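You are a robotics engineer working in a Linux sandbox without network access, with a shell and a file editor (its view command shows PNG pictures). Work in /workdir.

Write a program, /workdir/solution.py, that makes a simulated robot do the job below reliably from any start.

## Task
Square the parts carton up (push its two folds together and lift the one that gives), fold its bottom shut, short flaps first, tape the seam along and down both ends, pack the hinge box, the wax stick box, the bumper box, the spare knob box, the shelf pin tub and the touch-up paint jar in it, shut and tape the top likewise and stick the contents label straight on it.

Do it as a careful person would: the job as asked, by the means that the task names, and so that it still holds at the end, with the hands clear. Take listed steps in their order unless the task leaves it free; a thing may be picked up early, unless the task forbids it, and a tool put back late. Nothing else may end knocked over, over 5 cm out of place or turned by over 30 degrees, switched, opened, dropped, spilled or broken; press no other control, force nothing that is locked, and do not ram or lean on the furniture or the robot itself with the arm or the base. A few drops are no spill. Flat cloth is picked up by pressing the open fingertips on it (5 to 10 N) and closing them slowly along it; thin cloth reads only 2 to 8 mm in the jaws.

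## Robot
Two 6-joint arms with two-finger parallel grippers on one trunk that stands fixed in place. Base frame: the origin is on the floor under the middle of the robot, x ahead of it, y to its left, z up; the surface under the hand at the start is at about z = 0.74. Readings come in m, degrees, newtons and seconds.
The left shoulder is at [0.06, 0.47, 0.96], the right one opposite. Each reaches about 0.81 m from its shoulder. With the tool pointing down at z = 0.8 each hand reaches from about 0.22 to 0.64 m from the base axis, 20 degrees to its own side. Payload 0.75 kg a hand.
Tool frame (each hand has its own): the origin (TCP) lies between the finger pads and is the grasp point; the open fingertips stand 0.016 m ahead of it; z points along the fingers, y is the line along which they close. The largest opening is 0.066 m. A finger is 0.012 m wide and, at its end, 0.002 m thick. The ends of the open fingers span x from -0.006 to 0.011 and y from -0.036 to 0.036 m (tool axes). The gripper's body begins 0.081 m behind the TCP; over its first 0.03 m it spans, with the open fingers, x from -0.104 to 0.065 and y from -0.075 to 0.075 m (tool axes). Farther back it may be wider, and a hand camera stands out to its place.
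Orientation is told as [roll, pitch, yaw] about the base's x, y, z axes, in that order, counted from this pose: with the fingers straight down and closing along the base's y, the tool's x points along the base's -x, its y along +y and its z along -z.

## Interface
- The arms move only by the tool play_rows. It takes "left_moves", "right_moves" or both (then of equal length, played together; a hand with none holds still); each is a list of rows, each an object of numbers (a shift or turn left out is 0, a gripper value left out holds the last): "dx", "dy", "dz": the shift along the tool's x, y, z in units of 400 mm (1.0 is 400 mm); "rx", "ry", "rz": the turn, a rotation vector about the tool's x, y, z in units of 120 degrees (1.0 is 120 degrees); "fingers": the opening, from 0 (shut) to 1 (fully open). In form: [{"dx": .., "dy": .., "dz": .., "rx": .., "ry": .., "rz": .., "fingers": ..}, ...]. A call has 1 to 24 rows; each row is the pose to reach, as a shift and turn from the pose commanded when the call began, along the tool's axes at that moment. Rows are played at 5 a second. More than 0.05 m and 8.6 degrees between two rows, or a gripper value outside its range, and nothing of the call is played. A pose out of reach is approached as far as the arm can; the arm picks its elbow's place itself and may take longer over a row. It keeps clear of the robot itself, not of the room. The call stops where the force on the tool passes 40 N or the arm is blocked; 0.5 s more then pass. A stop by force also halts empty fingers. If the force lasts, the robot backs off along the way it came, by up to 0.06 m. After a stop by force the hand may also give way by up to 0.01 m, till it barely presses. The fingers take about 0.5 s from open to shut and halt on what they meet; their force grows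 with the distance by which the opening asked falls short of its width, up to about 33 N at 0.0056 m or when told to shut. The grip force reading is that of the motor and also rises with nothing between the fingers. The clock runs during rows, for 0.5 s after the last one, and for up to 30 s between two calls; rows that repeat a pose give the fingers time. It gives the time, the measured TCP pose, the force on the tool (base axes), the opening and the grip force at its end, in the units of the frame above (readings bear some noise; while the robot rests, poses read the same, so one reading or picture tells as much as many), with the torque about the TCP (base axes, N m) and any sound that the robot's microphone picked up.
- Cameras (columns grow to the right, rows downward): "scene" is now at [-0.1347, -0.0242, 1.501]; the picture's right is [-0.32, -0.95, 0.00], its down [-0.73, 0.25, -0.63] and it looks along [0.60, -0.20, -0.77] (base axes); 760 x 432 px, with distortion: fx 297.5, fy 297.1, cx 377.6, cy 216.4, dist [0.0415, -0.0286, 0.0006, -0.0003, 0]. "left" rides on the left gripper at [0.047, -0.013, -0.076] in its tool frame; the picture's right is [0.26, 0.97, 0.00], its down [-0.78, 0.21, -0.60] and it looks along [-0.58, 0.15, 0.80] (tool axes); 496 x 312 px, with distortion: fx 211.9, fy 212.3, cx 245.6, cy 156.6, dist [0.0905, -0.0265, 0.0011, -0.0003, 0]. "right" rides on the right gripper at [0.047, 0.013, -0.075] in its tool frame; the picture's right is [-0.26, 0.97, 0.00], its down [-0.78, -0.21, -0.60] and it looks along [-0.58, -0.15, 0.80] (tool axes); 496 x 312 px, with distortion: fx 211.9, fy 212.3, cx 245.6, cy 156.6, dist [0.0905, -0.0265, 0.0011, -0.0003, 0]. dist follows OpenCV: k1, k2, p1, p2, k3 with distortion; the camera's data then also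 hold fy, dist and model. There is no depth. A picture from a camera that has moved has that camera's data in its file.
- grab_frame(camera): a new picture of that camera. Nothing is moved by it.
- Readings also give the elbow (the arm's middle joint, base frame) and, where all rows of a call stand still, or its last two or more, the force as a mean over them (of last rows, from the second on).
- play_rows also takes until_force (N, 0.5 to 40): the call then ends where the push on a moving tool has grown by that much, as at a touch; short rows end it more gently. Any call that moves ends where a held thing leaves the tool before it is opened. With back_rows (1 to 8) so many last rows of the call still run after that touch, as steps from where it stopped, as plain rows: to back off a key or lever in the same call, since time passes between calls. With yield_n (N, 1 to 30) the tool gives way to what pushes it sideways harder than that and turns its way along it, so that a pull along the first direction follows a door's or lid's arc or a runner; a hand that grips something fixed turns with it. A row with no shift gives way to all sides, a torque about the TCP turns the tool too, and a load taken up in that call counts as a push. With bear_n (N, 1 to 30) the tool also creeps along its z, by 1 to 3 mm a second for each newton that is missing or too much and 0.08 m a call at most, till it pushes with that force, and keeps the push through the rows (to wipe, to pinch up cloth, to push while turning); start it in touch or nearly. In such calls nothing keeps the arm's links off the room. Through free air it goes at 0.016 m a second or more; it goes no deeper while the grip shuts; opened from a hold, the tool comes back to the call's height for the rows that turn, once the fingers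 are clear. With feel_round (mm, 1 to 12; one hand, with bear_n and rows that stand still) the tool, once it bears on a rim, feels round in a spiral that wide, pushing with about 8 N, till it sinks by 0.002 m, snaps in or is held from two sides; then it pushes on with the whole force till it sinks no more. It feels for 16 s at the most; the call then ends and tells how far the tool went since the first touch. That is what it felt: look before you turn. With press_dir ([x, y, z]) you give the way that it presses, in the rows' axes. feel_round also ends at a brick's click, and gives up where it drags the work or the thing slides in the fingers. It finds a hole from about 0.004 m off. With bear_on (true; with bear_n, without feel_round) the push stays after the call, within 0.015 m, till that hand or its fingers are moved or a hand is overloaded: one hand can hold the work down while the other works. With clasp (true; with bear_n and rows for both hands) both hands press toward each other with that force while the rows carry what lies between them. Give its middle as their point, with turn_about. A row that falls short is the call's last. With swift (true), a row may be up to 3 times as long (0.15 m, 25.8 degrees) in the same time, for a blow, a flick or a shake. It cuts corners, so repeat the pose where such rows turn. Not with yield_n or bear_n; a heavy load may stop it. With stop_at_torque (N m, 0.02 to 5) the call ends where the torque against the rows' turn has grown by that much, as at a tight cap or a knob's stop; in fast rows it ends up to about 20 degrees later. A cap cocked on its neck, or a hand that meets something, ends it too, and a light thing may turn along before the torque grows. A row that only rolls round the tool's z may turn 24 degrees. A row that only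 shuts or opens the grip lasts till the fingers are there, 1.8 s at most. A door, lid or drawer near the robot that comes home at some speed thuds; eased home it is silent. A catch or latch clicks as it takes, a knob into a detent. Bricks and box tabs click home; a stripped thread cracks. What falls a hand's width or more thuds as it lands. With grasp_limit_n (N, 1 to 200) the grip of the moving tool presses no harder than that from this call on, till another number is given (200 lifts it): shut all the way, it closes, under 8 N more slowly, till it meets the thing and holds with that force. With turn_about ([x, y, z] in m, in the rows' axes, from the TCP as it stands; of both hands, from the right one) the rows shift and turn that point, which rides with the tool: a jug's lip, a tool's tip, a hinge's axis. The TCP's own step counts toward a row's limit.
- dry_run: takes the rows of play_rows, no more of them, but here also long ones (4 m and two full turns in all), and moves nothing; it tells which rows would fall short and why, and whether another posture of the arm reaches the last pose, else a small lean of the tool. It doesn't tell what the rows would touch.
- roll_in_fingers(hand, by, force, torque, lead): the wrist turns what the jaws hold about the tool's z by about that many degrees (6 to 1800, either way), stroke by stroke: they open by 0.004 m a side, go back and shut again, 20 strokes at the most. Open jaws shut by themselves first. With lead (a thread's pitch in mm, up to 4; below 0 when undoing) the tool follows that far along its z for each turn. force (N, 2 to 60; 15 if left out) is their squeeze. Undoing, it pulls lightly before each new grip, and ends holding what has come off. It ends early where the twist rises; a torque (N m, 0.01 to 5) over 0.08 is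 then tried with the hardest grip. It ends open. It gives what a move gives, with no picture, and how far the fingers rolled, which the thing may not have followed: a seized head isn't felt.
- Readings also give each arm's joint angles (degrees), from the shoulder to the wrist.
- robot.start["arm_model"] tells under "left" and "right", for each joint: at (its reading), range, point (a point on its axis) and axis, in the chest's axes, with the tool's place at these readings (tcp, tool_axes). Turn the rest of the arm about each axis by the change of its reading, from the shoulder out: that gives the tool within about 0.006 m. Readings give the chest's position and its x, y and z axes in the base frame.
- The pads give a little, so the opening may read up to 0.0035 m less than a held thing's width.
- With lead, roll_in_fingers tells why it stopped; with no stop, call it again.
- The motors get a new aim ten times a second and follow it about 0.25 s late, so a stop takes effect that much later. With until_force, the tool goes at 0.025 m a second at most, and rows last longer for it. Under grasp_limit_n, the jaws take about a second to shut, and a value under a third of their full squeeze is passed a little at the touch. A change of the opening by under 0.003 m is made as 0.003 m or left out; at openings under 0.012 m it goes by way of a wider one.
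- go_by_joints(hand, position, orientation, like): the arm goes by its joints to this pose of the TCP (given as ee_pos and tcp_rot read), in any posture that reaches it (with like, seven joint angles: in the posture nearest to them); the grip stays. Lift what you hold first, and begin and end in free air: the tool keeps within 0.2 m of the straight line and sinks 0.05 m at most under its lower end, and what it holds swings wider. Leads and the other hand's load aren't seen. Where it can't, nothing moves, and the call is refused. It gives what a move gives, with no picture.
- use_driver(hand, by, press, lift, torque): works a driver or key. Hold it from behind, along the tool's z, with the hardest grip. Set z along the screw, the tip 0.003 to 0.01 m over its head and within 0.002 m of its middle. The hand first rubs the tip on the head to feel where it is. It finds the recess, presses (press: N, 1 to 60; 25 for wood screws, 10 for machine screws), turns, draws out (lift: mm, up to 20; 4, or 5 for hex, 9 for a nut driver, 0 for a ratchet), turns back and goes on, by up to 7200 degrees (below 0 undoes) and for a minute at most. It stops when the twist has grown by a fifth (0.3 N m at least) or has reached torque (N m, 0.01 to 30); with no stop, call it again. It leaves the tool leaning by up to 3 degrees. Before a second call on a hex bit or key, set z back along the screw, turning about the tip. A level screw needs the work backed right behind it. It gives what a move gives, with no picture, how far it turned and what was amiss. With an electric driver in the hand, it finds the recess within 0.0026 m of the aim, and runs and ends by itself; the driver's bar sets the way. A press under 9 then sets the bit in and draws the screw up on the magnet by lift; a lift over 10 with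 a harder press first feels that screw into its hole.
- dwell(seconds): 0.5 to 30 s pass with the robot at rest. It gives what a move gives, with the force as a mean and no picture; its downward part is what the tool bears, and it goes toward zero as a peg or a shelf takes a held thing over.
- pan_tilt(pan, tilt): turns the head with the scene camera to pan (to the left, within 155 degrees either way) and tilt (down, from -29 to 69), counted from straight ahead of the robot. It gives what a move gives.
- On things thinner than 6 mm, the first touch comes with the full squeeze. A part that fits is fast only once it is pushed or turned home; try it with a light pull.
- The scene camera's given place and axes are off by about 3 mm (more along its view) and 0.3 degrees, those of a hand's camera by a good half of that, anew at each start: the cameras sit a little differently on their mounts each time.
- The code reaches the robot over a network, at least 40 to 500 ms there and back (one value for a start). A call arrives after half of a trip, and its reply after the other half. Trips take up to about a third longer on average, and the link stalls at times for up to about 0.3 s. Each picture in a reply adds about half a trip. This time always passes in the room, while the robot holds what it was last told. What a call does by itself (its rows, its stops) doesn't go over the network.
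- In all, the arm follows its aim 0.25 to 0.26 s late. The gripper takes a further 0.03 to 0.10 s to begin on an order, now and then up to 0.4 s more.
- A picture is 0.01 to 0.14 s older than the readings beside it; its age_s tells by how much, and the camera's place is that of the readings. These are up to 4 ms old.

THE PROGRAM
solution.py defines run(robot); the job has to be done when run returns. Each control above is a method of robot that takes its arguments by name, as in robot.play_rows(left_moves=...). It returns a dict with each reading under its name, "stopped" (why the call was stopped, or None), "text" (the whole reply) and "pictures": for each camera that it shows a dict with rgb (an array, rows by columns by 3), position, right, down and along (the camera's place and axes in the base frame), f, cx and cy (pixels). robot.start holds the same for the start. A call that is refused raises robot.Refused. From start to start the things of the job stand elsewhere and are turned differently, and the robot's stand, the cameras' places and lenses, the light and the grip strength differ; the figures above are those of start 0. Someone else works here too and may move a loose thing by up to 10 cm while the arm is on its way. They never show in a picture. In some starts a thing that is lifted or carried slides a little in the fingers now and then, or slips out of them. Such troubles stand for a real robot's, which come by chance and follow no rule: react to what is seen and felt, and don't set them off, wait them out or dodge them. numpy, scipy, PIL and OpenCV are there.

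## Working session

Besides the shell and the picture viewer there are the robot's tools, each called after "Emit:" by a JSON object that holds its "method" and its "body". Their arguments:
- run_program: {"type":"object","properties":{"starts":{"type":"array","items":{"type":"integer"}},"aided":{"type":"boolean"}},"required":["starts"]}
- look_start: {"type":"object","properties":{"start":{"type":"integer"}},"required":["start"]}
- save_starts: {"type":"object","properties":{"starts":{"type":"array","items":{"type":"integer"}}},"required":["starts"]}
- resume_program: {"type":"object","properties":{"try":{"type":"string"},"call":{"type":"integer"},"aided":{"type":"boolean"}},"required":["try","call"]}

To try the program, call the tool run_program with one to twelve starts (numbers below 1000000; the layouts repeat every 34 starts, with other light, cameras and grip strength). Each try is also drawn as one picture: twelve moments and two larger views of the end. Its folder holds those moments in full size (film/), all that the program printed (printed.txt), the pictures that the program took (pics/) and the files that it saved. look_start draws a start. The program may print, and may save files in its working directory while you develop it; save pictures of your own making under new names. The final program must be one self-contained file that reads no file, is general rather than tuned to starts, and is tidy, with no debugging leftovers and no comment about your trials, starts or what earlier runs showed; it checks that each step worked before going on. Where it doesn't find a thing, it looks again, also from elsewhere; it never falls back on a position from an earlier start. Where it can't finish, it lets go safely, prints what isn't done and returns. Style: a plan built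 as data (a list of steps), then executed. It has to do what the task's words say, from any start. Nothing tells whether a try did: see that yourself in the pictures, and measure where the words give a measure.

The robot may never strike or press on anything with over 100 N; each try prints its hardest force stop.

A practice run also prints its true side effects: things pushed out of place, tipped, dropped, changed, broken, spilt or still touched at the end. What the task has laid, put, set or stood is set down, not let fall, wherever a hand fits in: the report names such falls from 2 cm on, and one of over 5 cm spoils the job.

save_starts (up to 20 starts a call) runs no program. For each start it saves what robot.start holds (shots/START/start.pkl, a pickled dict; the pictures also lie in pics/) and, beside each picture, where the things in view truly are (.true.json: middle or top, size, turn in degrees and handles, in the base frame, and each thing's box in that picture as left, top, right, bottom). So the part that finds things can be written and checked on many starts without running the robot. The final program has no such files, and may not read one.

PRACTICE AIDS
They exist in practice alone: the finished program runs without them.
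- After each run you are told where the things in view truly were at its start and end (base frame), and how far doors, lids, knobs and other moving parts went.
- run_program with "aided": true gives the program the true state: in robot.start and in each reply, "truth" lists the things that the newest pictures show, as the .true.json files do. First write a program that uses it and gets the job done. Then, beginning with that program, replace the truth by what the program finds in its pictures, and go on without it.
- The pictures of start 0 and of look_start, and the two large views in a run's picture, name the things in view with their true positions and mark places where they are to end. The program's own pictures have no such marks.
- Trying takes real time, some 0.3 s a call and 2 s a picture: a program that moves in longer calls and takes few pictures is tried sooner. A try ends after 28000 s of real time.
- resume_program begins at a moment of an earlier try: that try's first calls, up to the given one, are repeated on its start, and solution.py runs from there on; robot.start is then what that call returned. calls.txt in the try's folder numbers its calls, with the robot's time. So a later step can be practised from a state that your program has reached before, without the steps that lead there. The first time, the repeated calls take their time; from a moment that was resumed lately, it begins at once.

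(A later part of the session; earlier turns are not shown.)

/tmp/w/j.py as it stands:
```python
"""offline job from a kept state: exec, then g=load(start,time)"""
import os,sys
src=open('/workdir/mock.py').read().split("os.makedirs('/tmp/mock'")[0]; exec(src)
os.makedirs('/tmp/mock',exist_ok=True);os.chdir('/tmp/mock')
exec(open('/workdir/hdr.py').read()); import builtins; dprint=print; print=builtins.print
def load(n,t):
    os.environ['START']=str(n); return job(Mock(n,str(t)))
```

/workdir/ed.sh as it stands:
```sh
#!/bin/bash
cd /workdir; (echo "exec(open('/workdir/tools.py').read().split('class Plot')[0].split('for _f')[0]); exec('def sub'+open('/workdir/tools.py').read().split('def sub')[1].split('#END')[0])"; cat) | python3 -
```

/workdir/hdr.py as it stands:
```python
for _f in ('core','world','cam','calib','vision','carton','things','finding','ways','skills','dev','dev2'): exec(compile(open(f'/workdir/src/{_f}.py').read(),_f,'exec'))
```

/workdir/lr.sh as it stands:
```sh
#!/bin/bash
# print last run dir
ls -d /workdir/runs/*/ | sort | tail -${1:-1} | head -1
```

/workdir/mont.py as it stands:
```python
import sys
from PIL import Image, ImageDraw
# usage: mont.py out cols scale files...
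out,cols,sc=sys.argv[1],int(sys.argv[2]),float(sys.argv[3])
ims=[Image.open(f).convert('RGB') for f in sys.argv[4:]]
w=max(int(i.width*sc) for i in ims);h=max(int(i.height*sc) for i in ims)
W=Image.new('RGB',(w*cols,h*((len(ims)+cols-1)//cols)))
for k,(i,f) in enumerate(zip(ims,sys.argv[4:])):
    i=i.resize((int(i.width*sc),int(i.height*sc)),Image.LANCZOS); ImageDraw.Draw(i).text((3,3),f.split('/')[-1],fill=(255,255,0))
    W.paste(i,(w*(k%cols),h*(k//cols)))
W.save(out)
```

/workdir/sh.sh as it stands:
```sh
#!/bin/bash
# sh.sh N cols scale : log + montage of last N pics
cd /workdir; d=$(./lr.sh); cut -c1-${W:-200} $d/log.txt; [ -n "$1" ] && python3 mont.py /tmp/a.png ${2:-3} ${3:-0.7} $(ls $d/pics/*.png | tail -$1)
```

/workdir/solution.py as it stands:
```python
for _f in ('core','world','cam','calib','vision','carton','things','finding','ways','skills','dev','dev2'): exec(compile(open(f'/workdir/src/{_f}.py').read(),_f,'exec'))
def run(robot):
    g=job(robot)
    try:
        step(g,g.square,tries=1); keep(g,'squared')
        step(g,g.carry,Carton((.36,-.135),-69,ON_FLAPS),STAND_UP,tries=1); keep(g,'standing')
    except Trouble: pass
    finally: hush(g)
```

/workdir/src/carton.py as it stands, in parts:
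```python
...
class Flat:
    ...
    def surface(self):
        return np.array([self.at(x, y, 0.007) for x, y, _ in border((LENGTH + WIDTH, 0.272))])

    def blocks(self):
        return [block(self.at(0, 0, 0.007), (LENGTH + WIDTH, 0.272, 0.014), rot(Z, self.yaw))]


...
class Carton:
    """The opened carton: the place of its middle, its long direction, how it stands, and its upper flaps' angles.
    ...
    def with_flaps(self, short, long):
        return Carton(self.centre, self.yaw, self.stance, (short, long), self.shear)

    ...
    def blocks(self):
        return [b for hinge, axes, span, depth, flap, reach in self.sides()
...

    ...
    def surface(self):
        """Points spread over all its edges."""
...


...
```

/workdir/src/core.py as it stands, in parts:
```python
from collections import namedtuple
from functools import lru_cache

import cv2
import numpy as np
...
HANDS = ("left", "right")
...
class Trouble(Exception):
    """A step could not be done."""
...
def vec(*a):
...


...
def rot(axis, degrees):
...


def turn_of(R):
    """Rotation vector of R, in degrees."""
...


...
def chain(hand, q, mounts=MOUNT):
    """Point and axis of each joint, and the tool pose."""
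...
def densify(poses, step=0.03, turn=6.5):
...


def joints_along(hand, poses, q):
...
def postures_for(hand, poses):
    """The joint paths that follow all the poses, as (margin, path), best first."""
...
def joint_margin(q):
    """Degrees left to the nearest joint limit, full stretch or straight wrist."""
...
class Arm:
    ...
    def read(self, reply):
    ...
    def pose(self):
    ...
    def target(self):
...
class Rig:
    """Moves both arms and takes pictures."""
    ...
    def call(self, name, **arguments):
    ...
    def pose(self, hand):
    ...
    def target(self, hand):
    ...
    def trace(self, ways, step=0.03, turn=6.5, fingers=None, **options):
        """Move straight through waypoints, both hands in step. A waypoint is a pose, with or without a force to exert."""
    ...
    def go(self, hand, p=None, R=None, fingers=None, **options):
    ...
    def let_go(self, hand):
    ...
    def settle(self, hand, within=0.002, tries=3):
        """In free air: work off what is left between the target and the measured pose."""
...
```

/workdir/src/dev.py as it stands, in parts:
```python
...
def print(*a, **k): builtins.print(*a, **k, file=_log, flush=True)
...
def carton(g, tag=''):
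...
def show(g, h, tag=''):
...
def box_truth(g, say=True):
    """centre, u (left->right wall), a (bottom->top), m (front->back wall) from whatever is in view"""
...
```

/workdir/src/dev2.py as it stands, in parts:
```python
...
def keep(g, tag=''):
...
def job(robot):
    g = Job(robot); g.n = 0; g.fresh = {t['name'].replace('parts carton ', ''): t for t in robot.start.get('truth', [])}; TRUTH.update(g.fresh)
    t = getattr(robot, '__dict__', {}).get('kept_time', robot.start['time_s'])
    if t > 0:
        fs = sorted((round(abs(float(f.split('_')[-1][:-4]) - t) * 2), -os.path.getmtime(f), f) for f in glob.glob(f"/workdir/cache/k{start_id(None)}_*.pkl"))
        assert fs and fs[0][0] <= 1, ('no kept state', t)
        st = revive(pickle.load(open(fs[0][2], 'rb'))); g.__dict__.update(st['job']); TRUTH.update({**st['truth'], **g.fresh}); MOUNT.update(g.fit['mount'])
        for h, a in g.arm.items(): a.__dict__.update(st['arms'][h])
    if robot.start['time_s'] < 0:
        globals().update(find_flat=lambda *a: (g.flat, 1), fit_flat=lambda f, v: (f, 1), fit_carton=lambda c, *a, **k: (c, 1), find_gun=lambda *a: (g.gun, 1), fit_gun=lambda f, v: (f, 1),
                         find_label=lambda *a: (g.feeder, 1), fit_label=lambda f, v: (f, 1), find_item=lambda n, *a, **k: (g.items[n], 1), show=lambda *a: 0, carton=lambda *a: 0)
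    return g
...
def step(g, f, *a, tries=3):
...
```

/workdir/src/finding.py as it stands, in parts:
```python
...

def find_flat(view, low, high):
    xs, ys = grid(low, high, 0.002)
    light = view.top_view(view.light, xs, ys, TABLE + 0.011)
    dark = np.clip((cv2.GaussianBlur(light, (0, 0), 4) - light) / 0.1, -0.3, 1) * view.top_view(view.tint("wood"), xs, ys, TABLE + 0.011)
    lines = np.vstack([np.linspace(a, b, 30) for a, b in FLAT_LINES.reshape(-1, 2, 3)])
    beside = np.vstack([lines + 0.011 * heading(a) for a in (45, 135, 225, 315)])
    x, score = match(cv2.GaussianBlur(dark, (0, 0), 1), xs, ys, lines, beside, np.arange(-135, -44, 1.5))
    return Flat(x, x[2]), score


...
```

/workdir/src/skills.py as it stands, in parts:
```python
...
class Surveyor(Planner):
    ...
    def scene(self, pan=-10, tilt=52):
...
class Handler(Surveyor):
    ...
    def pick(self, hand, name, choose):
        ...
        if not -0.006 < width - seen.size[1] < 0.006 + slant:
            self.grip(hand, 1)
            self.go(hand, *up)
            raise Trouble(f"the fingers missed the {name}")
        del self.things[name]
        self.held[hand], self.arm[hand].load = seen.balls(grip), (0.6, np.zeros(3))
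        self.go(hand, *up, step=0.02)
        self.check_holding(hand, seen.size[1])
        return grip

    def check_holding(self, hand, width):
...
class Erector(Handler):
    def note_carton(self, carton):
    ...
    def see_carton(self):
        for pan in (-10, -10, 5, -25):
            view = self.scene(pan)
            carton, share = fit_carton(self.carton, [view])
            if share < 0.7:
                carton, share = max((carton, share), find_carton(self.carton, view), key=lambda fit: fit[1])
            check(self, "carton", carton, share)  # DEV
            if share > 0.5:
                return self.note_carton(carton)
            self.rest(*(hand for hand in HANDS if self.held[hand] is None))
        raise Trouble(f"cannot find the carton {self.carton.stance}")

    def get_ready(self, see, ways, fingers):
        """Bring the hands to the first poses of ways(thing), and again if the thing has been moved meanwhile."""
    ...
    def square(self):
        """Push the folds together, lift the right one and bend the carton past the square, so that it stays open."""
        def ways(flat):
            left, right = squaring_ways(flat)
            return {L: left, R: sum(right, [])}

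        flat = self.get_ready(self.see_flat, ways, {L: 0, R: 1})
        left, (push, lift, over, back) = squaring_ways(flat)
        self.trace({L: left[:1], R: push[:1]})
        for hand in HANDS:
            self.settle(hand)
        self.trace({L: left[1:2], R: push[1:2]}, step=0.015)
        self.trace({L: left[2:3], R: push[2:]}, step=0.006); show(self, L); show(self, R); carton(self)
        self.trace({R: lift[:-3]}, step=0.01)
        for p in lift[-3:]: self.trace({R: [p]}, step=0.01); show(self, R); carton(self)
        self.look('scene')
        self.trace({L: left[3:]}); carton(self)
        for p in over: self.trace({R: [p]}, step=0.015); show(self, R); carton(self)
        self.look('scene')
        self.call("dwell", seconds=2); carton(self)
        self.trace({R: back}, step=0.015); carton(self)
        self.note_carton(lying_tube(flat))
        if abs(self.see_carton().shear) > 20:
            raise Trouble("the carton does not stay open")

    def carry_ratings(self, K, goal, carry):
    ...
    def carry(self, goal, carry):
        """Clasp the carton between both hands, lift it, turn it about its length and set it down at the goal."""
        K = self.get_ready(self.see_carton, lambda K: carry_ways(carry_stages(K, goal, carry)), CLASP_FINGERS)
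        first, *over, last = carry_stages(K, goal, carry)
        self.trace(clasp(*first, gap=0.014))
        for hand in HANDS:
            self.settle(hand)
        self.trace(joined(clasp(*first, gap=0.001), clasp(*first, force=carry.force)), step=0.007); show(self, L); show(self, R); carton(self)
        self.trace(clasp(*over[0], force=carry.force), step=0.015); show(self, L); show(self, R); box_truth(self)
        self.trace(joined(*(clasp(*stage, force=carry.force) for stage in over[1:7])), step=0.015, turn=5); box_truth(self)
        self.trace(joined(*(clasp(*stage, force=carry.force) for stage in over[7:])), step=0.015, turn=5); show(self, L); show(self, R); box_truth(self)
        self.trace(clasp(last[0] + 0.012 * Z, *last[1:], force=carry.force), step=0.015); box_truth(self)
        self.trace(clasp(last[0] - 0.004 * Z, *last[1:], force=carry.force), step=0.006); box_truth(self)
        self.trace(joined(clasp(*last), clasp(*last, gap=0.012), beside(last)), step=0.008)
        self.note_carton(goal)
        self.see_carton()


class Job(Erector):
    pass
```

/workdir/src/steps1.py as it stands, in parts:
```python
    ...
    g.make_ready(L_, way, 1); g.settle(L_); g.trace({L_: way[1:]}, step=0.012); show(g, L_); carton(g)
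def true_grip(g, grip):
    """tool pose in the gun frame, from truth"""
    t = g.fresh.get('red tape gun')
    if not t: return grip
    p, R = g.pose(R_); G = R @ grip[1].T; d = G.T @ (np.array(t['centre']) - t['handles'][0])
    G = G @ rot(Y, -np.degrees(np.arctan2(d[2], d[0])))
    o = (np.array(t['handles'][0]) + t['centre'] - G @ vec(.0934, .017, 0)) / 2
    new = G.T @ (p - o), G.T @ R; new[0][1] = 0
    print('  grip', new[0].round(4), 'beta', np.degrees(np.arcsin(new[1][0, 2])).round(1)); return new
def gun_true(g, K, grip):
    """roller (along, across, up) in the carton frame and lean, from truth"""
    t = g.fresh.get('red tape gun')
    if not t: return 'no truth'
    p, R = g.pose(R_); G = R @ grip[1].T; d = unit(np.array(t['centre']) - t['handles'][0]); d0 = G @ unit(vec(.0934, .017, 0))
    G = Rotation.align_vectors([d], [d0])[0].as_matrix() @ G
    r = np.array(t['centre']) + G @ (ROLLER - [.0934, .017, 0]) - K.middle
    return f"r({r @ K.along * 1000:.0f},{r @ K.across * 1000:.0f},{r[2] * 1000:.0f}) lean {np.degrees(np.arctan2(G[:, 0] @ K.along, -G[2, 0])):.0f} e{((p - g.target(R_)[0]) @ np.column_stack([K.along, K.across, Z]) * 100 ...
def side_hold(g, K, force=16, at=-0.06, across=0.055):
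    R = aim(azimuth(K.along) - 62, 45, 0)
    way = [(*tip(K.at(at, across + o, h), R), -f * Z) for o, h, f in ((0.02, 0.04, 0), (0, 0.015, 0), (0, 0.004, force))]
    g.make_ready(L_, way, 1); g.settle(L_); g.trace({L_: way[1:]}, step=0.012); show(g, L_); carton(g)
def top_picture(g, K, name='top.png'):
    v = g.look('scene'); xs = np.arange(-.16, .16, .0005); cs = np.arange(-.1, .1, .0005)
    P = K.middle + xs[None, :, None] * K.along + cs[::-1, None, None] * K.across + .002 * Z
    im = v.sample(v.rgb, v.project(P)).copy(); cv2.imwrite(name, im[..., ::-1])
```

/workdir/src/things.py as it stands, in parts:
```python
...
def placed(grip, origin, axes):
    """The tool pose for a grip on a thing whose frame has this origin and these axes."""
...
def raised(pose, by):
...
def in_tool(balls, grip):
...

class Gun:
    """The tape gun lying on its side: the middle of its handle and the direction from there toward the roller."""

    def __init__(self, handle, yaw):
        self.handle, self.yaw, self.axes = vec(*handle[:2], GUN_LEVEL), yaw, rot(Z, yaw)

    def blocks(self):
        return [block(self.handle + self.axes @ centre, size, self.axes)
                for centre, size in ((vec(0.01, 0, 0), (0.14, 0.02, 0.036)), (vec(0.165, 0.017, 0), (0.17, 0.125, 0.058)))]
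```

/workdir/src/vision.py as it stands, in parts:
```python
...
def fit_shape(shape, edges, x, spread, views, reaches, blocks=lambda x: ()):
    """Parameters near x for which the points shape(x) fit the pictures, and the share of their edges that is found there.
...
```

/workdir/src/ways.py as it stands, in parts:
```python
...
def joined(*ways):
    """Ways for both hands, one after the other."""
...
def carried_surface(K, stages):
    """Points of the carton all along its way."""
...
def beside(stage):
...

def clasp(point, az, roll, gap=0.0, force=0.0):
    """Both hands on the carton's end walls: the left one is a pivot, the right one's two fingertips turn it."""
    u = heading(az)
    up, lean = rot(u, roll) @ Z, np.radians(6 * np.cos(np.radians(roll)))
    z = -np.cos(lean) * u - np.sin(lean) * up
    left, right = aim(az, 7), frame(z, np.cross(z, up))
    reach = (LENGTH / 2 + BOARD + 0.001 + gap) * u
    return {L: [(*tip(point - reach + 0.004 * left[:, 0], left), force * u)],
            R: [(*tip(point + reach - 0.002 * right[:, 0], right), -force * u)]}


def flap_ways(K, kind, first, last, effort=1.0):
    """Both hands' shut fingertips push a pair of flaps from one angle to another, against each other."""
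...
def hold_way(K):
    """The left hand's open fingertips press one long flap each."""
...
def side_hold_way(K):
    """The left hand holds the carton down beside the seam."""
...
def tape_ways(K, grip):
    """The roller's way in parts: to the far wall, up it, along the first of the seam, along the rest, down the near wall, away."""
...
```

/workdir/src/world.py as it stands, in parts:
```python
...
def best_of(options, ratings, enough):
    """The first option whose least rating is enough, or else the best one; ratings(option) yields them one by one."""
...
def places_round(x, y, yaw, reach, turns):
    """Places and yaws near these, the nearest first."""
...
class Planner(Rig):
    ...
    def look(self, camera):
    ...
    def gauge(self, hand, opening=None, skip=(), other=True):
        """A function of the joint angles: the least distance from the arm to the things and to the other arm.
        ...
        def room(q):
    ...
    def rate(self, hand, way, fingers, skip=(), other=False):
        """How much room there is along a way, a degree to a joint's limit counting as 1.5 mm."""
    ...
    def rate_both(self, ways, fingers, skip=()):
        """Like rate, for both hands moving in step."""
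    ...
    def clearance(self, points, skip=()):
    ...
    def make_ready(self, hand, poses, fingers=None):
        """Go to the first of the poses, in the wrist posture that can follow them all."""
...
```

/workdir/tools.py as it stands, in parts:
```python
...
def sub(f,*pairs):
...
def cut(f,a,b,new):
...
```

```bash
cd /workdir && cat > /tmp/w/t3.py <<'E'
exec(open('/tmp/w/j.py').read())
g=load(5,548.9)
g.held[R]=in_tool(GUN_BALLS,GUN_GRIP)
for st in (UPRIGHT,ON_FLAPS):
    K=Carton((.375,-.117),-65,st,(90,90)); g.note_carton(K); parts=tape_ways(K,GUN_GRIP); way=sum(parts,[])
    m,path=postures_for(R,way)[0]; q=path[0]; room=g.gauge(R,.022,('carton',),False)
    for k,p in enumerate(way):
        q=joints_along(R,densify([fk(R,q),p[:2]]),q)[-1]
        if st==UPRIGHT or k%3==0: print(k,p[0].round(3),np.degrees(q).round(),round(joint_margin(q)),round(room(q),3),chain(R,q)[0][3].round(3))
E
python3 /tmp/w/t3.py
```

```text
0 [ 0.519 -0.413  0.867] [ -5.  38. 130. -31. -79.  66.] 26 0.011 [ 0.338 -0.498  0.867]
1 [ 0.51  -0.395  0.857] [ -2.  39. 131. -27. -82.  64.] 23 0.001 [ 0.329 -0.48   0.857]
2 [ 0.508 -0.39   0.857] [ -1.  39. 132. -26. -82.  64.] 23 0.001 [ 0.327 -0.474  0.857]
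3 [ 0.508 -0.39   0.892] [ -1.  32. 134. -26. -77.  66.] 28 0.036 [ 0.327 -0.474  0.892]
4 [ 0.5   -0.373  0.975] [  3.  14. 137. -25. -63.  52.] 41 0.07 [ 0.319 -0.457  0.975]
5 [ 0.44  -0.244  1.043] [ 34.  -2. 138.  12. -47.  -8.] 40 0.074 [ 0.259 -0.329  1.043]
6 [ 0.44  -0.244  1.03 ] [ 34.   1. 139.  11. -50.  -7.] 39 0.074 [ 0.259 -0.329  1.03 ]
7 [ 0.4   -0.16   1.032] [ 53.   5. 133.  35. -53. -28.] 45 0.073 [ 0.219 -0.244  1.032]
8 [ 0.335 -0.02   1.033] [ 73.  19. 111.  60. -59. -52.] 46 0.067 [ 0.155 -0.105  1.033]
9 [0.313 0.028 1.041] [ 78.  24. 100.  67. -60. -75.] 45 0.064 [ 0.132 -0.056  1.041]
10 [0.272 0.14  0.984] [  85.   46.   69.   81.  -61. -120.] 24 0.047 [0.092 0.056 1.   ]
11 [0.267 0.157 0.93 ] [  86.   54.   63.   83.  -61. -130.] 16 0.04 [0.087 0.073 0.955]
12 [0.272 0.144 0.93 ] [  85.   51.   68.   81.  -60. -127.] 19 0.04 [0.093 0.061 0.955]
13 [0.284 0.15  0.895] [  83.   54.   64.   88.  -56. -131.] 16 0.021 [0.108 0.068 0.944]
14 [0.281 0.161 0.91 ] [  84.   55.   59.   91.  -56. -131.] 15 0.034 [0.106 0.079 0.959]
15 [0.28  0.139 0.955] [  84.   48.   69.   82.  -59. -112.] 22 0.046 [0.1   0.055 0.98 ]
16 [0.281 0.096 1.006] [ 83.  37.  84.  72. -63. -90.] 33 0.055 [0.1   0.011 1.006]
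17 [0.3   0.055 1.049] [ 80.  27.  93.  71. -61. -75.] 43 0.062 [ 0.119 -0.03   1.049]
18 [0.314 0.027 1.091] [ 78.  19.  97.  72. -57. -68.] 48 0.067 [ 0.133 -0.058  1.091]
0 [ 0.521 -0.418  0.922] [ -6.  26. 132. -33. -72.  77.] 33 0.063 [ 0.34  -0.502  0.922]
3 [ 0.51  -0.394  0.959] [ -2.  18. 135. -29. -66.  79.] 39 0.068 [ 0.329 -0.479  0.959]
6 [ 0.44  -0.244  1.115] [ 34. -12. 132.  17. -31. -15.] 25 0.075 [ 0.259 -0.329  1.115]
9 [0.313 0.028 1.126] [ 78.  17.  94.  75. -56. -90.] 49 0.068 [ 0.132 -0.056  1.126]
12 [0.255 0.152 0.993] [  87.   49.   65.   78.  -64. -139.] 21 0.045 [0.074 0.068 0.993]
15 [0.265 0.132 1.042] [  86.   40.   71.   79.  -63. -116.] 30 0.052 [0.084 0.047 1.042]
18 [0.314 0.027 1.176] [ 78.  14.  88.  81. -54. -86.] 48 0.07 [ 0.133 -0.058  1.176]
```

```bash
cd /workdir && ./ed.sh <<'E'
sub('ways',("point - reach + 0.004 * left[:, 0]","point - reach + 0.006 * left[:, 0]"),
("def clasp(point, az, roll, gap=0.0, force=0.0):","def clasp(point, az, roll, gap=0.0, force=0.0, skew=0.0):"),
("z = -np.cos(lean) * u - np.sin(lean) * up","z = rot(Z, skew) @ (-np.cos(lean) * u - np.sin(lean) * up)"))
sub('things',('''class Gun:''','''GUN_HELD = in_tool(GUN_BALLS, GUN_GRIP)


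class Gun:'''))
sub('finding',('def find_flat(','''def fit_grip(points, edges, grip, pose, views, reaches):
    """A grip as the pictures show it: the thing may have slid and pivoted between the fingers of a hand at this pose."""
    def changed(x):
        return grip[0] + vec(x[0], 0, x[1]), rot(Y, x[2]) @ grip[1]

    def shape(x):
        p, axes = changed(x)
        return pose[0] + (points - p) @ axes @ pose[1].T

    fits = []
    for pivot in (0, -12, 12, -26, 26):
        fits.append(fit_shape(shape, edges, [0, 0, pivot], vec(0.01, 0.01, 15), views, reaches))
        if fits[-1][1] > 0.8:
            break
    x, share = max(fits, key=lambda fit: fit[1])
    return changed(x), share


def pivot_between(a, b):
    return float(np.linalg.norm(turn_of(a[1] @ b[1].T)))


def find_flat('''))
sub('skills',("if share < 0.7:\n                carton, share","if share < 0.85:\n                carton, share"),("            if share > 0.5:\n                return self.note_carton","            if share > 0.8:\n                return self.note_carton"),
('''        self.trace(joined(clasp(*last), clasp(*last, gap=0.012), beside(last)), step=0.008)
        self.note_carton(goal)
''','''        self.note_carton(goal)
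        skew = 0.0
        for _ in range(3 if goal.stance == ON_FLAPS else 0):
            if abs(self.see_carton().shear) < 1.2:
                break
            skew = np.clip(skew + self.carton.shear, -8, 8)
            self.trace(clasp(*last, force=carry.force, skew=skew))
        self.trace(joined(clasp(*last, skew=skew), clasp(*last, gap=0.012, skew=skew), beside(last)), step=0.008)
'''),
('''        for p in over: self.trace({R: [p]}, step=0.015); show(self, R); carton(self)
        self.look('scene')
        self.call("dwell", seconds=2); carton(self)
''','''        self.trace({R: over}, step=0.015); show(self, R); carton(self)
        self.call("dwell", seconds=2)
'''),
('''        self.trace({R: lift[:-3]}, step=0.01)
        for p in lift[-3:]: self.trace({R: [p]}, step=0.01); show(self, R); carton(self)
        self.look('scene')
''','''        self.trace({R: lift}, step=0.01); show(self, R); carton(self)
'''),
("; show(self, L); show(self, R); box_truth(self)\n        self.trace(joined(*(clasp(*stage, force=carry.force) for stage in over[1:7])), step=0.015, turn=5); box_truth(self)\n        self.trace(joined(*(clasp(*stage, force=carry.force) for stage in over[7:])), step=0.015, turn=5); show(self, L); show(self, R); box_truth(self)",
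 "; box_truth(self)\n        self.trace(joined(*(clasp(*stage, force=carry.force) for stage in over[1:])), step=0.015, turn=5); show(self, L); show(self, R); box_truth(self)"),
("force=carry.force), step=0.015); box_truth(self)\n        self.trace(clasp(last[0] - 0.004 * Z, *last[1:], force=carry.force), step=0.006); box_truth(self)","force=carry.force), step=0.015)\n        self.trace(clasp(last[0] - 0.004 * Z, *last[1:], force=carry.force), step=0.006)"),
)
cut('skills','class Job(Erector):',None,'''# ---------------------------------------------------------------- shutting and taping

FOLD_TO = {"short": 140, "long": 86}


class Sealer(Erector):
    def closing_ratings(self, K):
        yield self.clearance(K.surface()) - 0.005
        self.held[R] = GUN_HELD
        rating = self.rate(R, sum(tape_ways(K, GUN_GRIP), []), 0.33, NOT_CARTON + ("gun",))
        self.held[R] = None
        yield rating
        yield self.rate(L, hold_way(K), 1, NOT_CARTON)
        yield self.rate(L, side_hold_way(K), 0, NOT_CARTON)
        for kind, angle in FOLD_TO.items():
            yield self.rate_both(flap_ways(K, kind, -20, angle), SHUT, NOT_CARTON)

    def bring_to_closing_place(self, stance, carry):
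        K = self.see_carton()
        places = places_round(0.378, -0.125, -66, (-0.048, 0.03, -0.06, 0.035), (0, -4, 4, -8, 8, -12))
        _, goal = best_of((Carton(*at, stance) for at in places),
                          lambda goal: one_by_one(self.closing_ratings(goal), self.carry_ratings(K, goal, carry)), 0.014)
        print('  goal', goal.centre, goal.yaw)  # DEV
        self.carry(goal, carry)

    def lag(self, hand):
        """How far the hand is from where it should be."""
        return float(np.linalg.norm(self.pose(hand)[0] - self.target(hand)[0]))

    def fold(self, kind):
        """Fold a pair of flaps far enough for their creases to set, and let them spring back."""
        top = FOLD_TO[kind]
        K = self.get_ready(self.see_carton, lambda K: dict(reversed(flap_ways(K, kind, -20, top).items())), SHUT)
        self.trace({hand: way[:1] for hand, way in flap_ways(K, kind, -20, top).items()})
        for hand in HANDS:
            self.settle(hand)
        for first, last in ((-20, 30), (30, 80), (80, top)):
            self.trace(flap_ways(K, kind, first, last), step=0.015); show(self, L); show(self, R); carton(self)
        self.call("dwell", seconds=12 if kind == "short" else 3); carton(self)
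        self.trace(flap_ways(K, kind, top, 55 if kind == "short" else 30, 0), step=0.015)
        self.trace({hand: [raised(self.target(hand), 0.05)] for hand in HANDS})
        self.note_carton(K.with_flaps(84, 0 if kind == "short" else 50))
        self.see_carton()

    def press(self, way, fingers):
        self.make_ready(L, way, fingers)
        self.settle(L)
        self.trace({L: way[1:]}, step=0.012); show(self, L, 'press'); carton(self)

    def lift_off(self, hand):
        p, axes = self.target(hand)
        self.trace({hand: [(p + 0.01 * Z, axes), (p + 0.035 * Z - 0.025 * axes[:, 2], axes)]}, step=0.008)

    @staticmethod
    def gun_way(gun, grip=GUN_GRIP):
        at = placed(grip, gun.handle, gun.axes)
        return [raised(at, 0.1), raised(at, 0.04), at]

    def take_gun(self):
        gun = self.get_ready(self.see_gun, lambda gun: {R: self.gun_way(gun)}, {R: 0.62})
        above, near, at = self.gun_way(gun)
        self.go(R, *near)
        self.settle(R)
        self.look(R)  # DEV
        self.go(R, *at, step=0.015)
        self.settle(R, 0.003, 1)
        width = self.grip(R, 0); print('  gun', width)
        if not 0.014 < width < 0.027:
            self.grip(R, 0.62)
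            self.go(R, *above)
            raise Trouble("the fingers missed the tape gun's handle")
        del self.things["gun"]
        self.hold_gun(GUN_GRIP)
        self.go(R, *above, step=0.02)

    def hold_gun(self, grip):
        self.gun_grip, self.held[R] = grip, in_tool(GUN_BALLS, grip)
        self.arm[R].load = 4.3, (vec(0.11, 0.01, 0) - grip[0]) @ grip[1]
        self.arm[R].point = (ROLLER - grip[0]) @ grip[1]

    def see_gun_in_hand(self):
        self.check_holding(R, 0.022)
        views = [self.look(R), self.scene(-25)]
        grip, share = fit_grip(GUN_RED, gun_edges, self.gun_grip, self.pose(R), views, (0.012, 0.006, 0.003))
        print('  gun grip', grip[0], turn_of(grip[1] @ GUN_GRIP[1].T).round(1), round(share, 2)); true_grip(self, self.gun_grip)  # DEV
        self.hold_gun(grip)
        return grip

    def return_gun(self):
        self.make_ready(R, self.gun_way(self.gun, self.gun_grip))
        above, _, at = self.gun_way(self.gun, self.see_gun_in_hand())
        self.go(R, *raised(at, 0.02))
        self.settle(R)
        self.go(R, *at, step=0.01)
        self.let_go(R)
        self.go(R, *at)
        self.grip(R, 0.62)
        self.go(R, *above)
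        self.things["gun"] = self.gun.blocks()

    def tape(self):
        K = self.get_ready(self.see_carton, lambda K: {L: hold_way(K)}, {L: 1})
        self.press(hold_way(K), 1)
        self.note_carton(K.with_flaps(90, 90))
        self.take_gun()
        self.make_ready(R, sum(tape_ways(K, self.gun_grip), []))
        grip = self.see_gun_in_hand()
        K = self.see_carton()
        come, climb, first, rest, descend, leave = tape_ways(K, grip)

        def roll(way, settle=False, step=0.01):
            for point in way:
                self.trace({R: [point]}, step=step); print(self.n, gun_true(self, K, grip))
            if settle:
                self.settle(R)

        roll(come, True)
        roll(climb, True)
        roll(first)
        self.lift_off(L)
        self.press(side_hold_way(K), 0)
        roll(rest, True)
        roll(descend); keep(self, 'wall')
        roll(leave, step=0.02)
        self.lift_off(L)
        self.return_gun()
        self.rest(L)
        self.see_carton()


class Job(Sealer):
    pass
''')
sub('core',("from functools import lru_cache\n","from functools import lru_cache\nfrom itertools import chain as one_by_one\n"))
sub('steps1',("- K.middle\n","- K.at(0, 0)\n"),("P = K.middle +","P = K.at(0, 0) +"))
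sub('dev2',("show=lambda *a: 0,","show=lambda *a: 0, box_truth=lambda *a: 0, fit_grip=lambda p, e, grip, *a: (grip, 1),"),
("    return g\ndef hush","""        _grip = Rig.grip
        def fake(self, hand, opening, rows=4, **o):
            _grip(self, hand, opening, rows); w = opening * .066 if opening else (.022 if hand == R else .04); self.robot.r[hand + '_opening'] = self.arm[hand].opening = w; return w
        Rig.grip = fake
    return g
def hush"""))
E
tail -3 src/dev.py | cut -c1-80; grep -n "steps" src/dev.py
cat hdr.py - > solution.py <<'E'
def run(robot):
    g=job(robot)
    try:
        step(g,g.bring_to_closing_place,ON_FLAPS,STAND_UP,tries=1); keep(g,'standing')
        step(g,g.fold,'short',tries=1); step(g,g.fold,'long',tries=1); keep(g,'folded')
        step(g,g.tape,tries=1); keep(g,'taped')
    except Trouble: pass
    finally: hush(g)
E
python3 lint.py; time python3 mock.py 5 509.1; grep " 509.1" runs/078_start5/calls.txt
```

```text
        if self.reply['time_s'] < 0: builtins.print(s)
    return _follow(self, paths, *a, **k)
Rig.follow = _dev_follow
undefined true_grip in see_gun_in_hand
undefined gun_true in roll
no attribute sum return errors(x), {camera: sum(g.sum() > 12 for g, shot in zip(good, shots) if s
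lint done
252 509.1 s dwellTraceback (most recent call last):
  File "/workdir/mock.py", line 32, in <module>
    runpy.run_path('/workdir/solution.py')['run'](Mock(n,sys.argv[2] if len(sys.argv)>2 else None));print('mock ok');os.system('grep -v see log.txt|tail -${T:-25}|cut -c1-170')
    ~~~~~~~~~~~~~~~~~~~~~~~~~~~~~~~~~~~~~~~~~~~~~^^^^^^^^^^^^^^^^^^^^^^^^^^^^^^^^^^^^^^^^^^^^^^^^^^
  File "/workdir/solution.py", line 7, in run
    step(g,g.tape,tries=1); keep(g,'taped')
    ~~~~^^^^^^^^^^^^^^^^^^
  File "dev2", line 63, in step
  File "skills", line 455, in tape
  File "skills", line 410, in take_gun
  File "skills", line 268, in get_ready
  File "skills", line 410, in <lambda>
  File "skills", line 406, in gun_way
AttributeError: 'NoneType' object has no attribute 'handle'

real	0m34.175s
user	0m33.705s
sys	0m0.272s
```

```bash
cd /workdir && python3 - <<'E'
s=open('src/steps1.py').read()
a=s[s.index('def true_grip'):s.index('def side_hold')]+s[s.index('def top_picture'):]
open('src/dev.py','a').write(a.replace('R_','R').replace('p, R = g.pose(R); G = R @','p, T = g.pose(R); G = T @').replace('G.T @ R;','G.T @ T;').replace("print('  grip', new[0].round(4), 'beta', np.degrees(np.arcsin(new[1][0, 2])).round(1))","print('   true  ', new[0].round(4), turn_of(new[1] @ GUN_GRIP[1].T).round(1))"))
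E
./ed.sh <<'E'
sub('skills',('''        self.things["gun"] = self.gun.blocks()

    def see_flat''','''        self.things["gun"] = self.gun.blocks()
        return self.gun

    def see_flat'''))
E
grep -v see /tmp/mock/log.txt | head -5; cat > /tmp/w/t1.py <<'E'
exec(open('/tmp/w/j.py').read())
import time
g=load(5,509.1)
for at in [((.378,-.125),-66),((.36,-.135),-69),((.35,-.13),-70),((.36,-.15),-66),((.35,-.15),-62)]:
    t=time.time();K=Carton(*at,ON_FLAPS);print(at,np.round(list(g.closing_ratings(K)),4),np.round(list(g.carry_ratings(g.carton,K,STAND_UP)),4),np.round(list(g.closing_ratings(Carton(*at,UPRIGHT))),4),round(time.time()-t,2))
E
python3 /tmp/w/t1.py
```

```text
== bring_to_closing_place ('standing on its open flaps', Carry(roll=90, turn=-90, up=0, top=0.94, force=12)) t=-1
  best -0.0195
  goal [ 0.402 -0.125  0.877] -70
== fold ('short',) t=-1
== fold ('long',) t=-1
((0.378, -0.125), -66) [0.0039 0.0247 0.0359 0.0409 0.0489 0.0414] [-0.0418  0.0159] [0.0039 0.0009 0.0171 0.0285 0.031  0.0339] 0.25
((0.36, -0.135), -69) [0.0241 0.0229 0.0365 0.0389 0.0493 0.0399] [-0.0577  0.0159] [0.0241 0.0009 0.018  0.0266 0.0315 0.0375] 0.22
((0.35, -0.13), -70) [0.0313 0.0193 0.0351 0.0408 0.0477 0.0394] [-0.0669  0.0159] [0.0313 0.0009 0.0165 0.0284 0.0298 0.0384] 0.26
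((0.36, -0.15), -66) [0.032  0.032  0.0379 0.0402 0.0514 0.041 ] [-0.0598  0.0159] [0.032  0.0009 0.0192 0.0278 0.0338 0.0317] 0.27
((0.35, -0.15), -62) [0.0287 0.0312 0.0373 0.0477 0.0506 0.042 ] [-0.0715  0.0159] [0.0287 0.0009 0.0186 0.0345 0.0329 0.0277] 0.28
```

```bash
cd /workdir && ./ed.sh <<'E'
sub('skills',("carried_surface(K, stages[1:])","carried_surface(K, stages)"),
('''        self.held[R] = GUN_HELD
        rating = self.rate(R, sum(tape_ways(K, GUN_GRIP), []), 0.33, NOT_CARTON + ("gun",))
''','''        way, self.held[R] = sum(tape_ways(K, GUN_GRIP), []), GUN_HELD
        rating = min(self.rate(R, part, 0.33, NOT_CARTON + ("gun",)) + spare for part, spare in ((way[:4], 0.016), (way[3:], 0)))
'''))
E
python3 /tmp/w/t1.py;  time python3 mock.py 5 509.1
```

```text
((0.378, -0.125), -66) [0.0039 0.0247 0.0359 0.0409 0.0489 0.0414] [0.0009 0.0159] [0.0039 0.0169 0.0171 0.0285 0.031  0.0339] 0.25
((0.36, -0.135), -69) [0.0241 0.0229 0.0365 0.0389 0.0493 0.0399] [0.0085 0.0159] [0.0241 0.0169 0.018  0.0266 0.0315 0.0375] 0.29
((0.35, -0.13), -70) [0.0313 0.0193 0.0351 0.0408 0.0477 0.0394] [0.0114 0.0159] [0.0313 0.0169 0.0165 0.0284 0.0298 0.0384] 0.34
((0.36, -0.15), -66) [0.032  0.032  0.0379 0.0402 0.0514 0.041 ] [0.0125 0.0159] [0.032  0.0169 0.0192 0.0278 0.0338 0.0317] 0.39
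((0.35, -0.15), -62) [0.0287 0.0312 0.0373 0.0477 0.0506 0.042 ] [0.0172 0.0159] [0.0287 0.0164 0.0186 0.0345 0.0329 0.0277] 0.38
== fold ('short',) t=-1
== fold ('long',) t=-1
== tape () t=-1
  gun 0.022
  gun grip [ 0.06   0.    -0.005] [0. 0. 0.] 1
357 no truth
358 no truth
359 no truth
360 no truth
361 no truth
362 no truth
364 no truth
365 no truth
373 no truth
374 no truth
375 no truth
376 no truth
379 no truth
380 no truth
381 no truth
382 no truth
383 no truth
384 no truth
385 no truth
  gun grip [ 0.06   0.    -0.005] [0. 0. 0.] 1
mock ok
real	0m10.998s
user	0m10.933s
sys	0m0.229s
```

```bash
cd /workdir && ./ed.sh <<'E'
sub('world',('''    """The first option whose least rating is enough, or else the best one; ratings(option) yields them one by one."""
    best = -0.5, None
    for option in options:
''','''    """The option with the best least rating; ratings(option) yields them. The search is content with less as it goes on."""
    best = -0.5, None
    for count, option in enumerate(options):
'''),('''            if least >= enough:
                break
    print('  best', round(best[0], 4))''','''        if best[0] >= enough * 0.997 ** count:
            break
    print('  best', round(best[0], 4), count)'''))
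E
T=100 python3 mock.py 5 509.1 | head -4
```

```text
== bring_to_closing_place ('standing on its open flaps', Carry(roll=90, turn=-90, up=0, top=0.94, force=12)) t=-1
  best 0.012 52
  goal [ 0.354 -0.14   0.877] -66
== fold ('short',) t=-1Exception ignored on flushing sys.stdout:
BrokenPipeError: [Errno 32] Broken pipe
```

Emit:
{"method": "resume_program", "body": {"try": "078_start5", "call": 252, "aided": true}}

```text
start 5: the program ran to its end; ended at 734 s after 108 calls; force stops 0; side effects: spares tape gun is still touched; picture: runs/079_start5/film.png
truly, at the start (base frame, m): parts carton middle [0.435, -0.283, 0.742], turned -98.0 degrees; hinge box middle [0.349, 0.115, 0.76], turned 85.0 degrees; parts carton inside top [0.391, -0.276, 0.828], turned -98.0 degrees; wax stick box middle [0.358, -0.03, 0.751], turned 105.0 degrees; bumper box middle [0.633, 0.079, 0.75], turned 10.0 degrees; spare knob box middle [0.427, -0.01, 0.76], turned 77.0 degrees; shelf pin tub middle [0.508, 0.094, 0.757], turned 37.0 degrees; touch-up paint jar middle [0.442, 0.076, 0.761], turned 1.0 degrees; contents label middle [0.52, -0.04, 0.815], turned -107.0 degrees; parts carton left bottom flap middle [0.351, -0.235, 0.749], turned to 0.0 degrees (shut 90.0, open 0.0); parts carton front bottom flap middle [0.342, -0.269, 0.742], turned to 0.0 degrees (shut 90.0, open 0.0); parts carton left wall middle [0.44, -0.248, 0.749], turned to 2.0 degrees (shut 90.0, open 0.0); parts carton back bottom flap middle [0.318, -0.438, 0.752], turned to 0.0 degrees (shut 90.0, open 0.0); parts carton back wall middle [0.411, -0.451, 0.752], turned to 178.0 degrees (shut 90.0, open 0.0); parts carton left top flap middle [0.529, -0.261, 0.749], turned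 to 0.0 degrees (shut 90.0, open 0.0); green light lead middle [0.396, 0.22, 0.743]
truly, at the end (base frame, m): hinge box middle [0.34, 0.496, 0.76], turned 0.0 degrees; wax stick box middle [0.337, 0.689, 0.751], turned -180.0 degrees; bumper box middle [0.46, 0.597, 0.75], turned 0.0 degrees; spare knob box middle [0.46, 0.317, 0.76], turned 90.0 degrees; shelf pin tub middle [0.402, 0.401, 0.757], turned 37.0 degrees; touch-up paint jar middle [0.339, 0.315, 0.761], turned 1.0 degrees; red tape gun middle [0.357, -0.305, 0.927], turned 88.0 degrees; blue light lead middle [0.396, 0.405, 0.743]; blue plug middle [0.506, 0.453, 0.747], turned -90.0 degrees; green light lead middle [0.396, 0.22, 0.743]
truly, parts that move: parts carton left bottom flap turns from 90 (shut) to 0 (open) degrees: 0 at the start, 0 to 138.1 on the way, 87.2 at the end; parts carton front bottom flap turns from 90 (shut) to 0 (open) degrees: 0 at the start, 0 to 90.3 on the way, 51.8 at the end; parts carton left wall turns from 90 (shut) to 0 (open) degrees: 2 at the start, 2 to 135 on the way, 90.2 at the end; parts carton back bottom flap turns from 90 (shut) to 0 (open) degrees: 0 at the start, 0 to 90.3 on the way, 44.7 at the end; parts carton back wall turns from 90 (shut) to 0 (open) degrees: 178 at the start, 45 to 178 on the way, 89.8 at the end; parts carton left top flap turns from 90 (shut) to 0 (open) degrees: 0 at the start, 0 to 4.8 on the way, 1.2 at the end; parts carton back top flap turns from 90 (shut) to 0 (open) degrees: 0 at the start, -2 to 2 on the way, 1.2 at the end; parts carton right bottom flap turns from 90 (shut) to 0 (open) degrees: -0 at the start, -0 to 139.1 on the way, 87.7 at the end
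```

```bash
cd /workdir && W=150 ./sh.sh | sed 's/dq\[[^]]*\]//; s/ p\[[^]]*\]//; s/C\[[^]]*\]//' 
```

```text
== bring_to_closing_place ('standing on its open flaps', Carry(roll=90, turn=-90, up=0, top=0.94, force=12)) t=509
#256 see carton at [ 0.387 -0.285] -71.7 sh 2 fl [-1.  0.] err [-1. -4. -1.] 0.2 sh 0.4 true 0 -0 0 0 [0.96]
  best 0.012 51
  goal [ 0.354 -0.14   0.877] -66
#257 see carton at [ 0.387 -0.285] -71.7 sh 2 fl [-1.  1.] err [-1. -4. -1.] 0.2 sh 0.4 true 0 -0 0 0 [0.94]
#266 see carton at [ 0.387 -0.284] -71.9 sh 1 fl [0. 1.] err [-2. -4. -1.] -0.0 sh -0.4 true 0 -0 0 0 [0.97]
#269  l e[ 1. -2.  3.]  F[-3. 11.  3.] o0.0
#269  r e[-1.  2. -1.]  F[-3. -8.  1.] o0.0562
#269   y-72 t0 lw=90 
   box c[ 0.389 -0.281  0.935] u[ 0.32 -0.95  0.03] a[0.95 0.32 0.  ] th88 n8 res2.8
#272  l e[ 1. -2. -2.]  F[-5.  8. -3.] o0.0
#272  r e[-1.  2. -1.]  F[12. -7. -2.] o0.0562
   box c[ 0.356 -0.139  0.935] u[ 0.42 -0.91  0.03] a[ 0.02 -0.03 -1.  ] th90 n8 res2.3
#275 see carton at [ 0.357 -0.144] -65.1 sh -0 fl [-0.  0.] err [-1. -3.  0.] -0.1 sh -1.1 true 0 -0 0 [0.98]
#277 see carton at [ 0.357 -0.143] -64.2 sh 2 fl [0. 0.] err [-0. -3.  1.] 0.8 sh 0.7 true 0 -0 0 [0.99]
KEEP standing time 553.0 n 277
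== fold ('short',) t=553
#278 see carton at [ 0.357 -0.143] -64.2 sh 2 fl [1. 1.] err [-0. -3.  1.] 0.8 sh 0.9 true 0 -0 0 [0.98]
#287 see carton at [ 0.357 -0.141] -64.8 sh 3 fl [1. 1.] err [-1. -2.  1.] 0.3 sh 2.0 true 0 -0 0 0 [0.98]
#292  l e[-0.  2.  1.]  F[-0.  2.  2.] o0.0
#292  r e[-1. -2. -1.]  F[ 3. -5.  0.] o0.0
#292   y-65 t90 rb=25 lb=26 rw=89 lw=89 
#293  l e[1. 0. 7.]  F[-3.  7.  2.] o0.0
#293  r e[-2.  2.  2.]  F[7. 4. 5.] o0.0
#293   y-65 t90 rb=76 lb=71 rw=89 lw=89 
#294  l e[ 1. -1.  6.]  F[ 3. -5.  3.] o0.0
#294  r e[-2.  3.  5.]  F[-4.  5.  2.] o0.0
#294   y-65 t90 rb=139 lb=138 rw=89 lw=89 
#295   y-65 t90 rb=139 lb=138 rw=89 lw=89 
#298 see carton at [ 0.357 -0.142] -64.5 sh 1 fl [89. -0.] err [-1. -3.  1.] 0.1 sh 0.3 true 84 84 0 0 [0.98]
== fold ('long',) t=605
#299 see carton at [ 0.357 -0.142] -64.4 sh 1 fl [90. -0.] err [-1. -3.  1.] 0.3 sh 0.4 true 84 84 0 0 [0.99]
#305 see carton at [ 0.357 -0.143] -64.6 sh 1 fl [89. -0.] err [-1. -4.  1.] -0.0 sh -0.4 true 84 84 0 0 [0.99]
#309  l e[ 5.  4. -4.]  F[8. 1. 3.] o0.0
#309  r e[-2. -1. -1.]  F[-7. -5.  0.] o0.0
#309   y-65 t89 fb=29 bb=27 lb=85 rb=85 lw=90 
#310  l e[ 7.  5. -4.]  F[3. 3. 3.] o0.0
#310  r e[-2. -3. -5.]  F[-1.  1.  3.] o0.0
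#310   y-65 t90 lb=89 fb=80 bb=79 rb=89 lw=90 
#311  l e[ 6.  5. -4.]  F[2. 1. 3.] o0.0
#311  r e[-3. -3. -4.]  F[-3. -4.  0.] o0.0
#311   y-65 t89 lb=90 fb=86 bb=86 rb=90 lw=90 
#312   y-65 t89 lb=90 fb=85 bb=86 rb=90 lw=90 
#315 see carton at [ 0.358 -0.143] -63.9 sh 2 fl [85. 50.] err [-0. -3.  1.] 0.2 sh 0.4 true 88 49 48 [0.98]
KEEP folded time 640.9 n 315
== tape () t=641
#316 see carton at [ 0.358 -0.143] -63.9 sh 1 fl [85. 50.] err [ 0. -3.  1.] 0.3 sh 0.4 true 88 49 48 [0.99]
#319 see carton at [ 0.358 -0.143] -64.3 sh 2 fl [86. 43.] err [ 0. -3.  1.] -0.1 sh 0.4 true 88 49 48 [0.96]
#323 press l e[-0.  2.  2.]  F[-2.  4. 13.] o0.0643
#323   y-64 t89 lb=90 fb=90 bb=90 lw=89 
#326 see tape gun  [0.29 0.25]
#333 see tape gun  [0.82 1.  ]
#338 see tape gun [-3.  2.] -2 [0.84 1.  ]
  gun 0.0219
  gun grip [ 0.0585  0.     -0.0123] [  0.  -47.8   0. ] 0.4
   true   [ 0.0475  0.     -0.0075] [ -0.  -48.8  -0. ]
#356 see carton at [ 0.365 -0.033] -92.5 sh -1 fl [90. 90.] err [-2. -2.  1.] 0.2 sh -0.7 true 88 [1.]
357 r(149,1,-55) lean -66 e[-1. -4. -7.] F[-1. -0. -4.] o0.0219
358 r(130,0,-69) lean -65 e[-1. -6. -8.] F[-2. -2. -7.] o0.0219
360 r(121,3,-58) lean -66 e[-4. -3.  1.] F[ 0. -3. -0.] o0.0219
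361 r(120,4,-10) lean -66 e[-5. -2.  0.] F[-0.  3. -5.] o0.0219
TROUBLE OutOfReach("the right arm's joints cannot follow to [ 0.365 -0.321  1.052]")
```

```bash
cd /workdir && sed -n '318,360p' runs/079_start5/calls.txt | tr '\n' ';' | sed 's/ s / /g'; python3 mont.py /tmp/a.png 3 0.55 $(ls runs/079_start5/pics/*.png | tail -8 | head -6) runs/079_start5/film/1[01]*.png; ls runs/079_start5/film/
```

```text
318 651.5 play_rows;319 652.9 play_rows;320 655.7 play_rows;321 657.3 pan_tilt;322 658.6 dwell;323 658.9 grab_frame;324 665.0 play_rows;325 666.0 play_rows;326 671.8 play_rows;327 675.0 play_rows;328 676.5 pan_tilt;329 677.8 dwell;330 678.0 grab_frame;331 684.2 play_rows;332 685.8 play_rows;333 687.2 pan_tilt;334 688.5 dwell;335 688.8 grab_frame;336 691.0 play_rows;337 692.4 play_rows;338 692.7 grab_frame;339 694.6 play_rows;340 696.0 play_rows;341 698.2 play_rows;342 700.4 play_rows;343 703.3 play_rows;344 704.9 go_by_joints;345 706.4 play_rows;346 710.8 play_rows;347 711.1 grab_frame;348 712.6 pan_tilt;349 714.0 dwell;350 714.3 grab_frame;351 716.1 pan_tilt;352 717.4 dwell;353 717.7 grab_frame;354 723.4 play_rows;355 725.3 play_rows;356 726.9 play_rows;357 728.3 play_rows;358 730.6 play_rows;359 733.7 pan_tilt;360 734.0 grab_frame;00_447s.png
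01_496s.png
02_514s.png
03_550s.png
04_554s.png
05_605s.png
06_622s.png
07_642s.png
08_659s.png
09_689s.png
10_718s.png
11_734s.png
```

View /tmp/a.png

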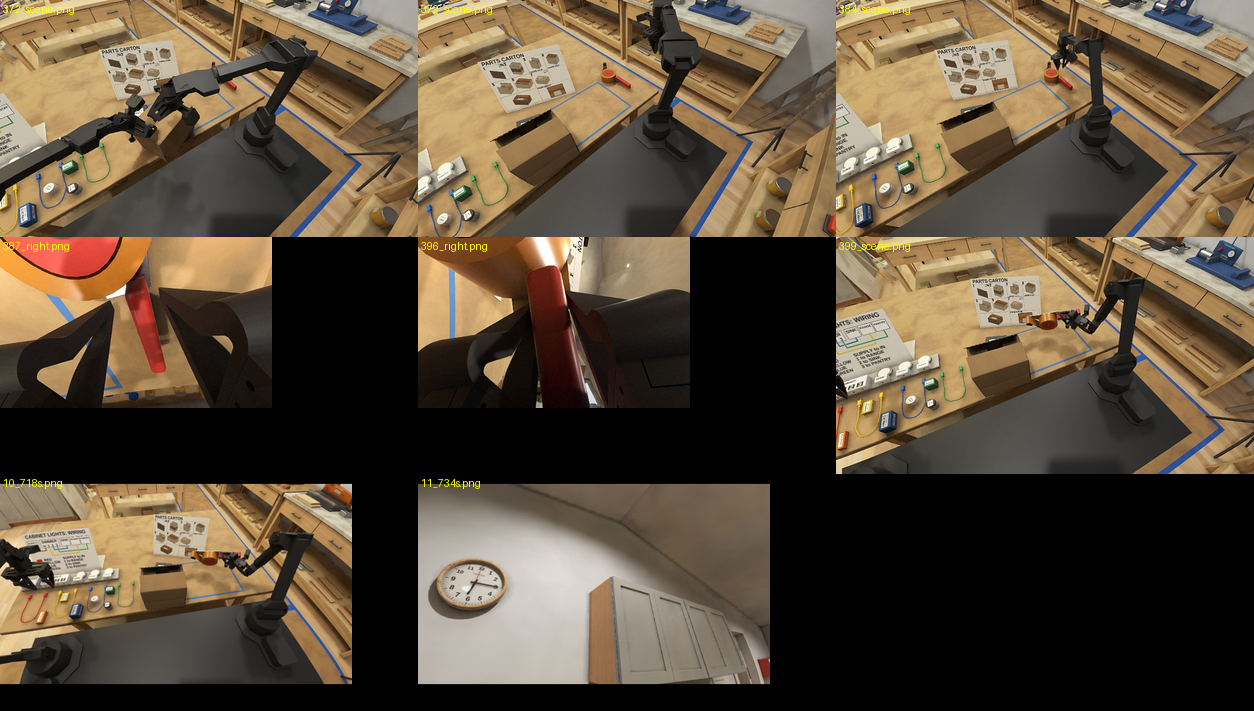

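```bash
cd /workdir && cat hdr.py - > solution.py <<'E'
def run(robot):
    g=job(robot); g.rest(R)
    try:
        for x,z,beta in ((.06,-.005,0),(.066,-.005,0),(.066,-.010,0),(.066,.003,0),(.05,-.005,0),(.066,-.005,-20),(.066,-.007,10)):
            grip=(vec(x,0,z),rot(Y,beta)@GUN_GRIP[1]); print('--',x,z,beta)
            gun=g.get_ready(g.see_gun,lambda gun:{R:g.gun_way(gun,grip)},{R:.62}); above,near,at=g.gun_way(gun,grip)
            g.go(R,*near); g.settle(R); g.go(R,*at,step=.015); g.settle(R,.003,1); print(g.grip(R,0),g.reply['right_grip_force']); true_grip(g,grip)
            del g.things['gun']; g.hold_gun(grip)
            g.go(R,*raised(at,.05),step=.008); true_grip(g,grip); g.call('dwell',seconds=4); true_grip(g,grip)
            g.trace({R:[raised(at,.10),raised(at,.05),raised(at,.10),raised(at,.05)]},step=.045); t=true_grip(g,grip)
            above,_,at=g.gun_way(gun,t); g.go(R,*raised(at,.02)); g.go(R,*at,step=.01); g.let_go(R); g.grip(R,.62); g.go(R,*above)
    except Trouble: pass
E
python3 lint.py; grep " 640.9" runs/079_start5/calls.txt
```

```text
no attribute sum return errors(x), {camera: sum(g.sum() > 12 for g, shot in zip(good, shots) if s
lint done
311 640.9 s play_rows
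```

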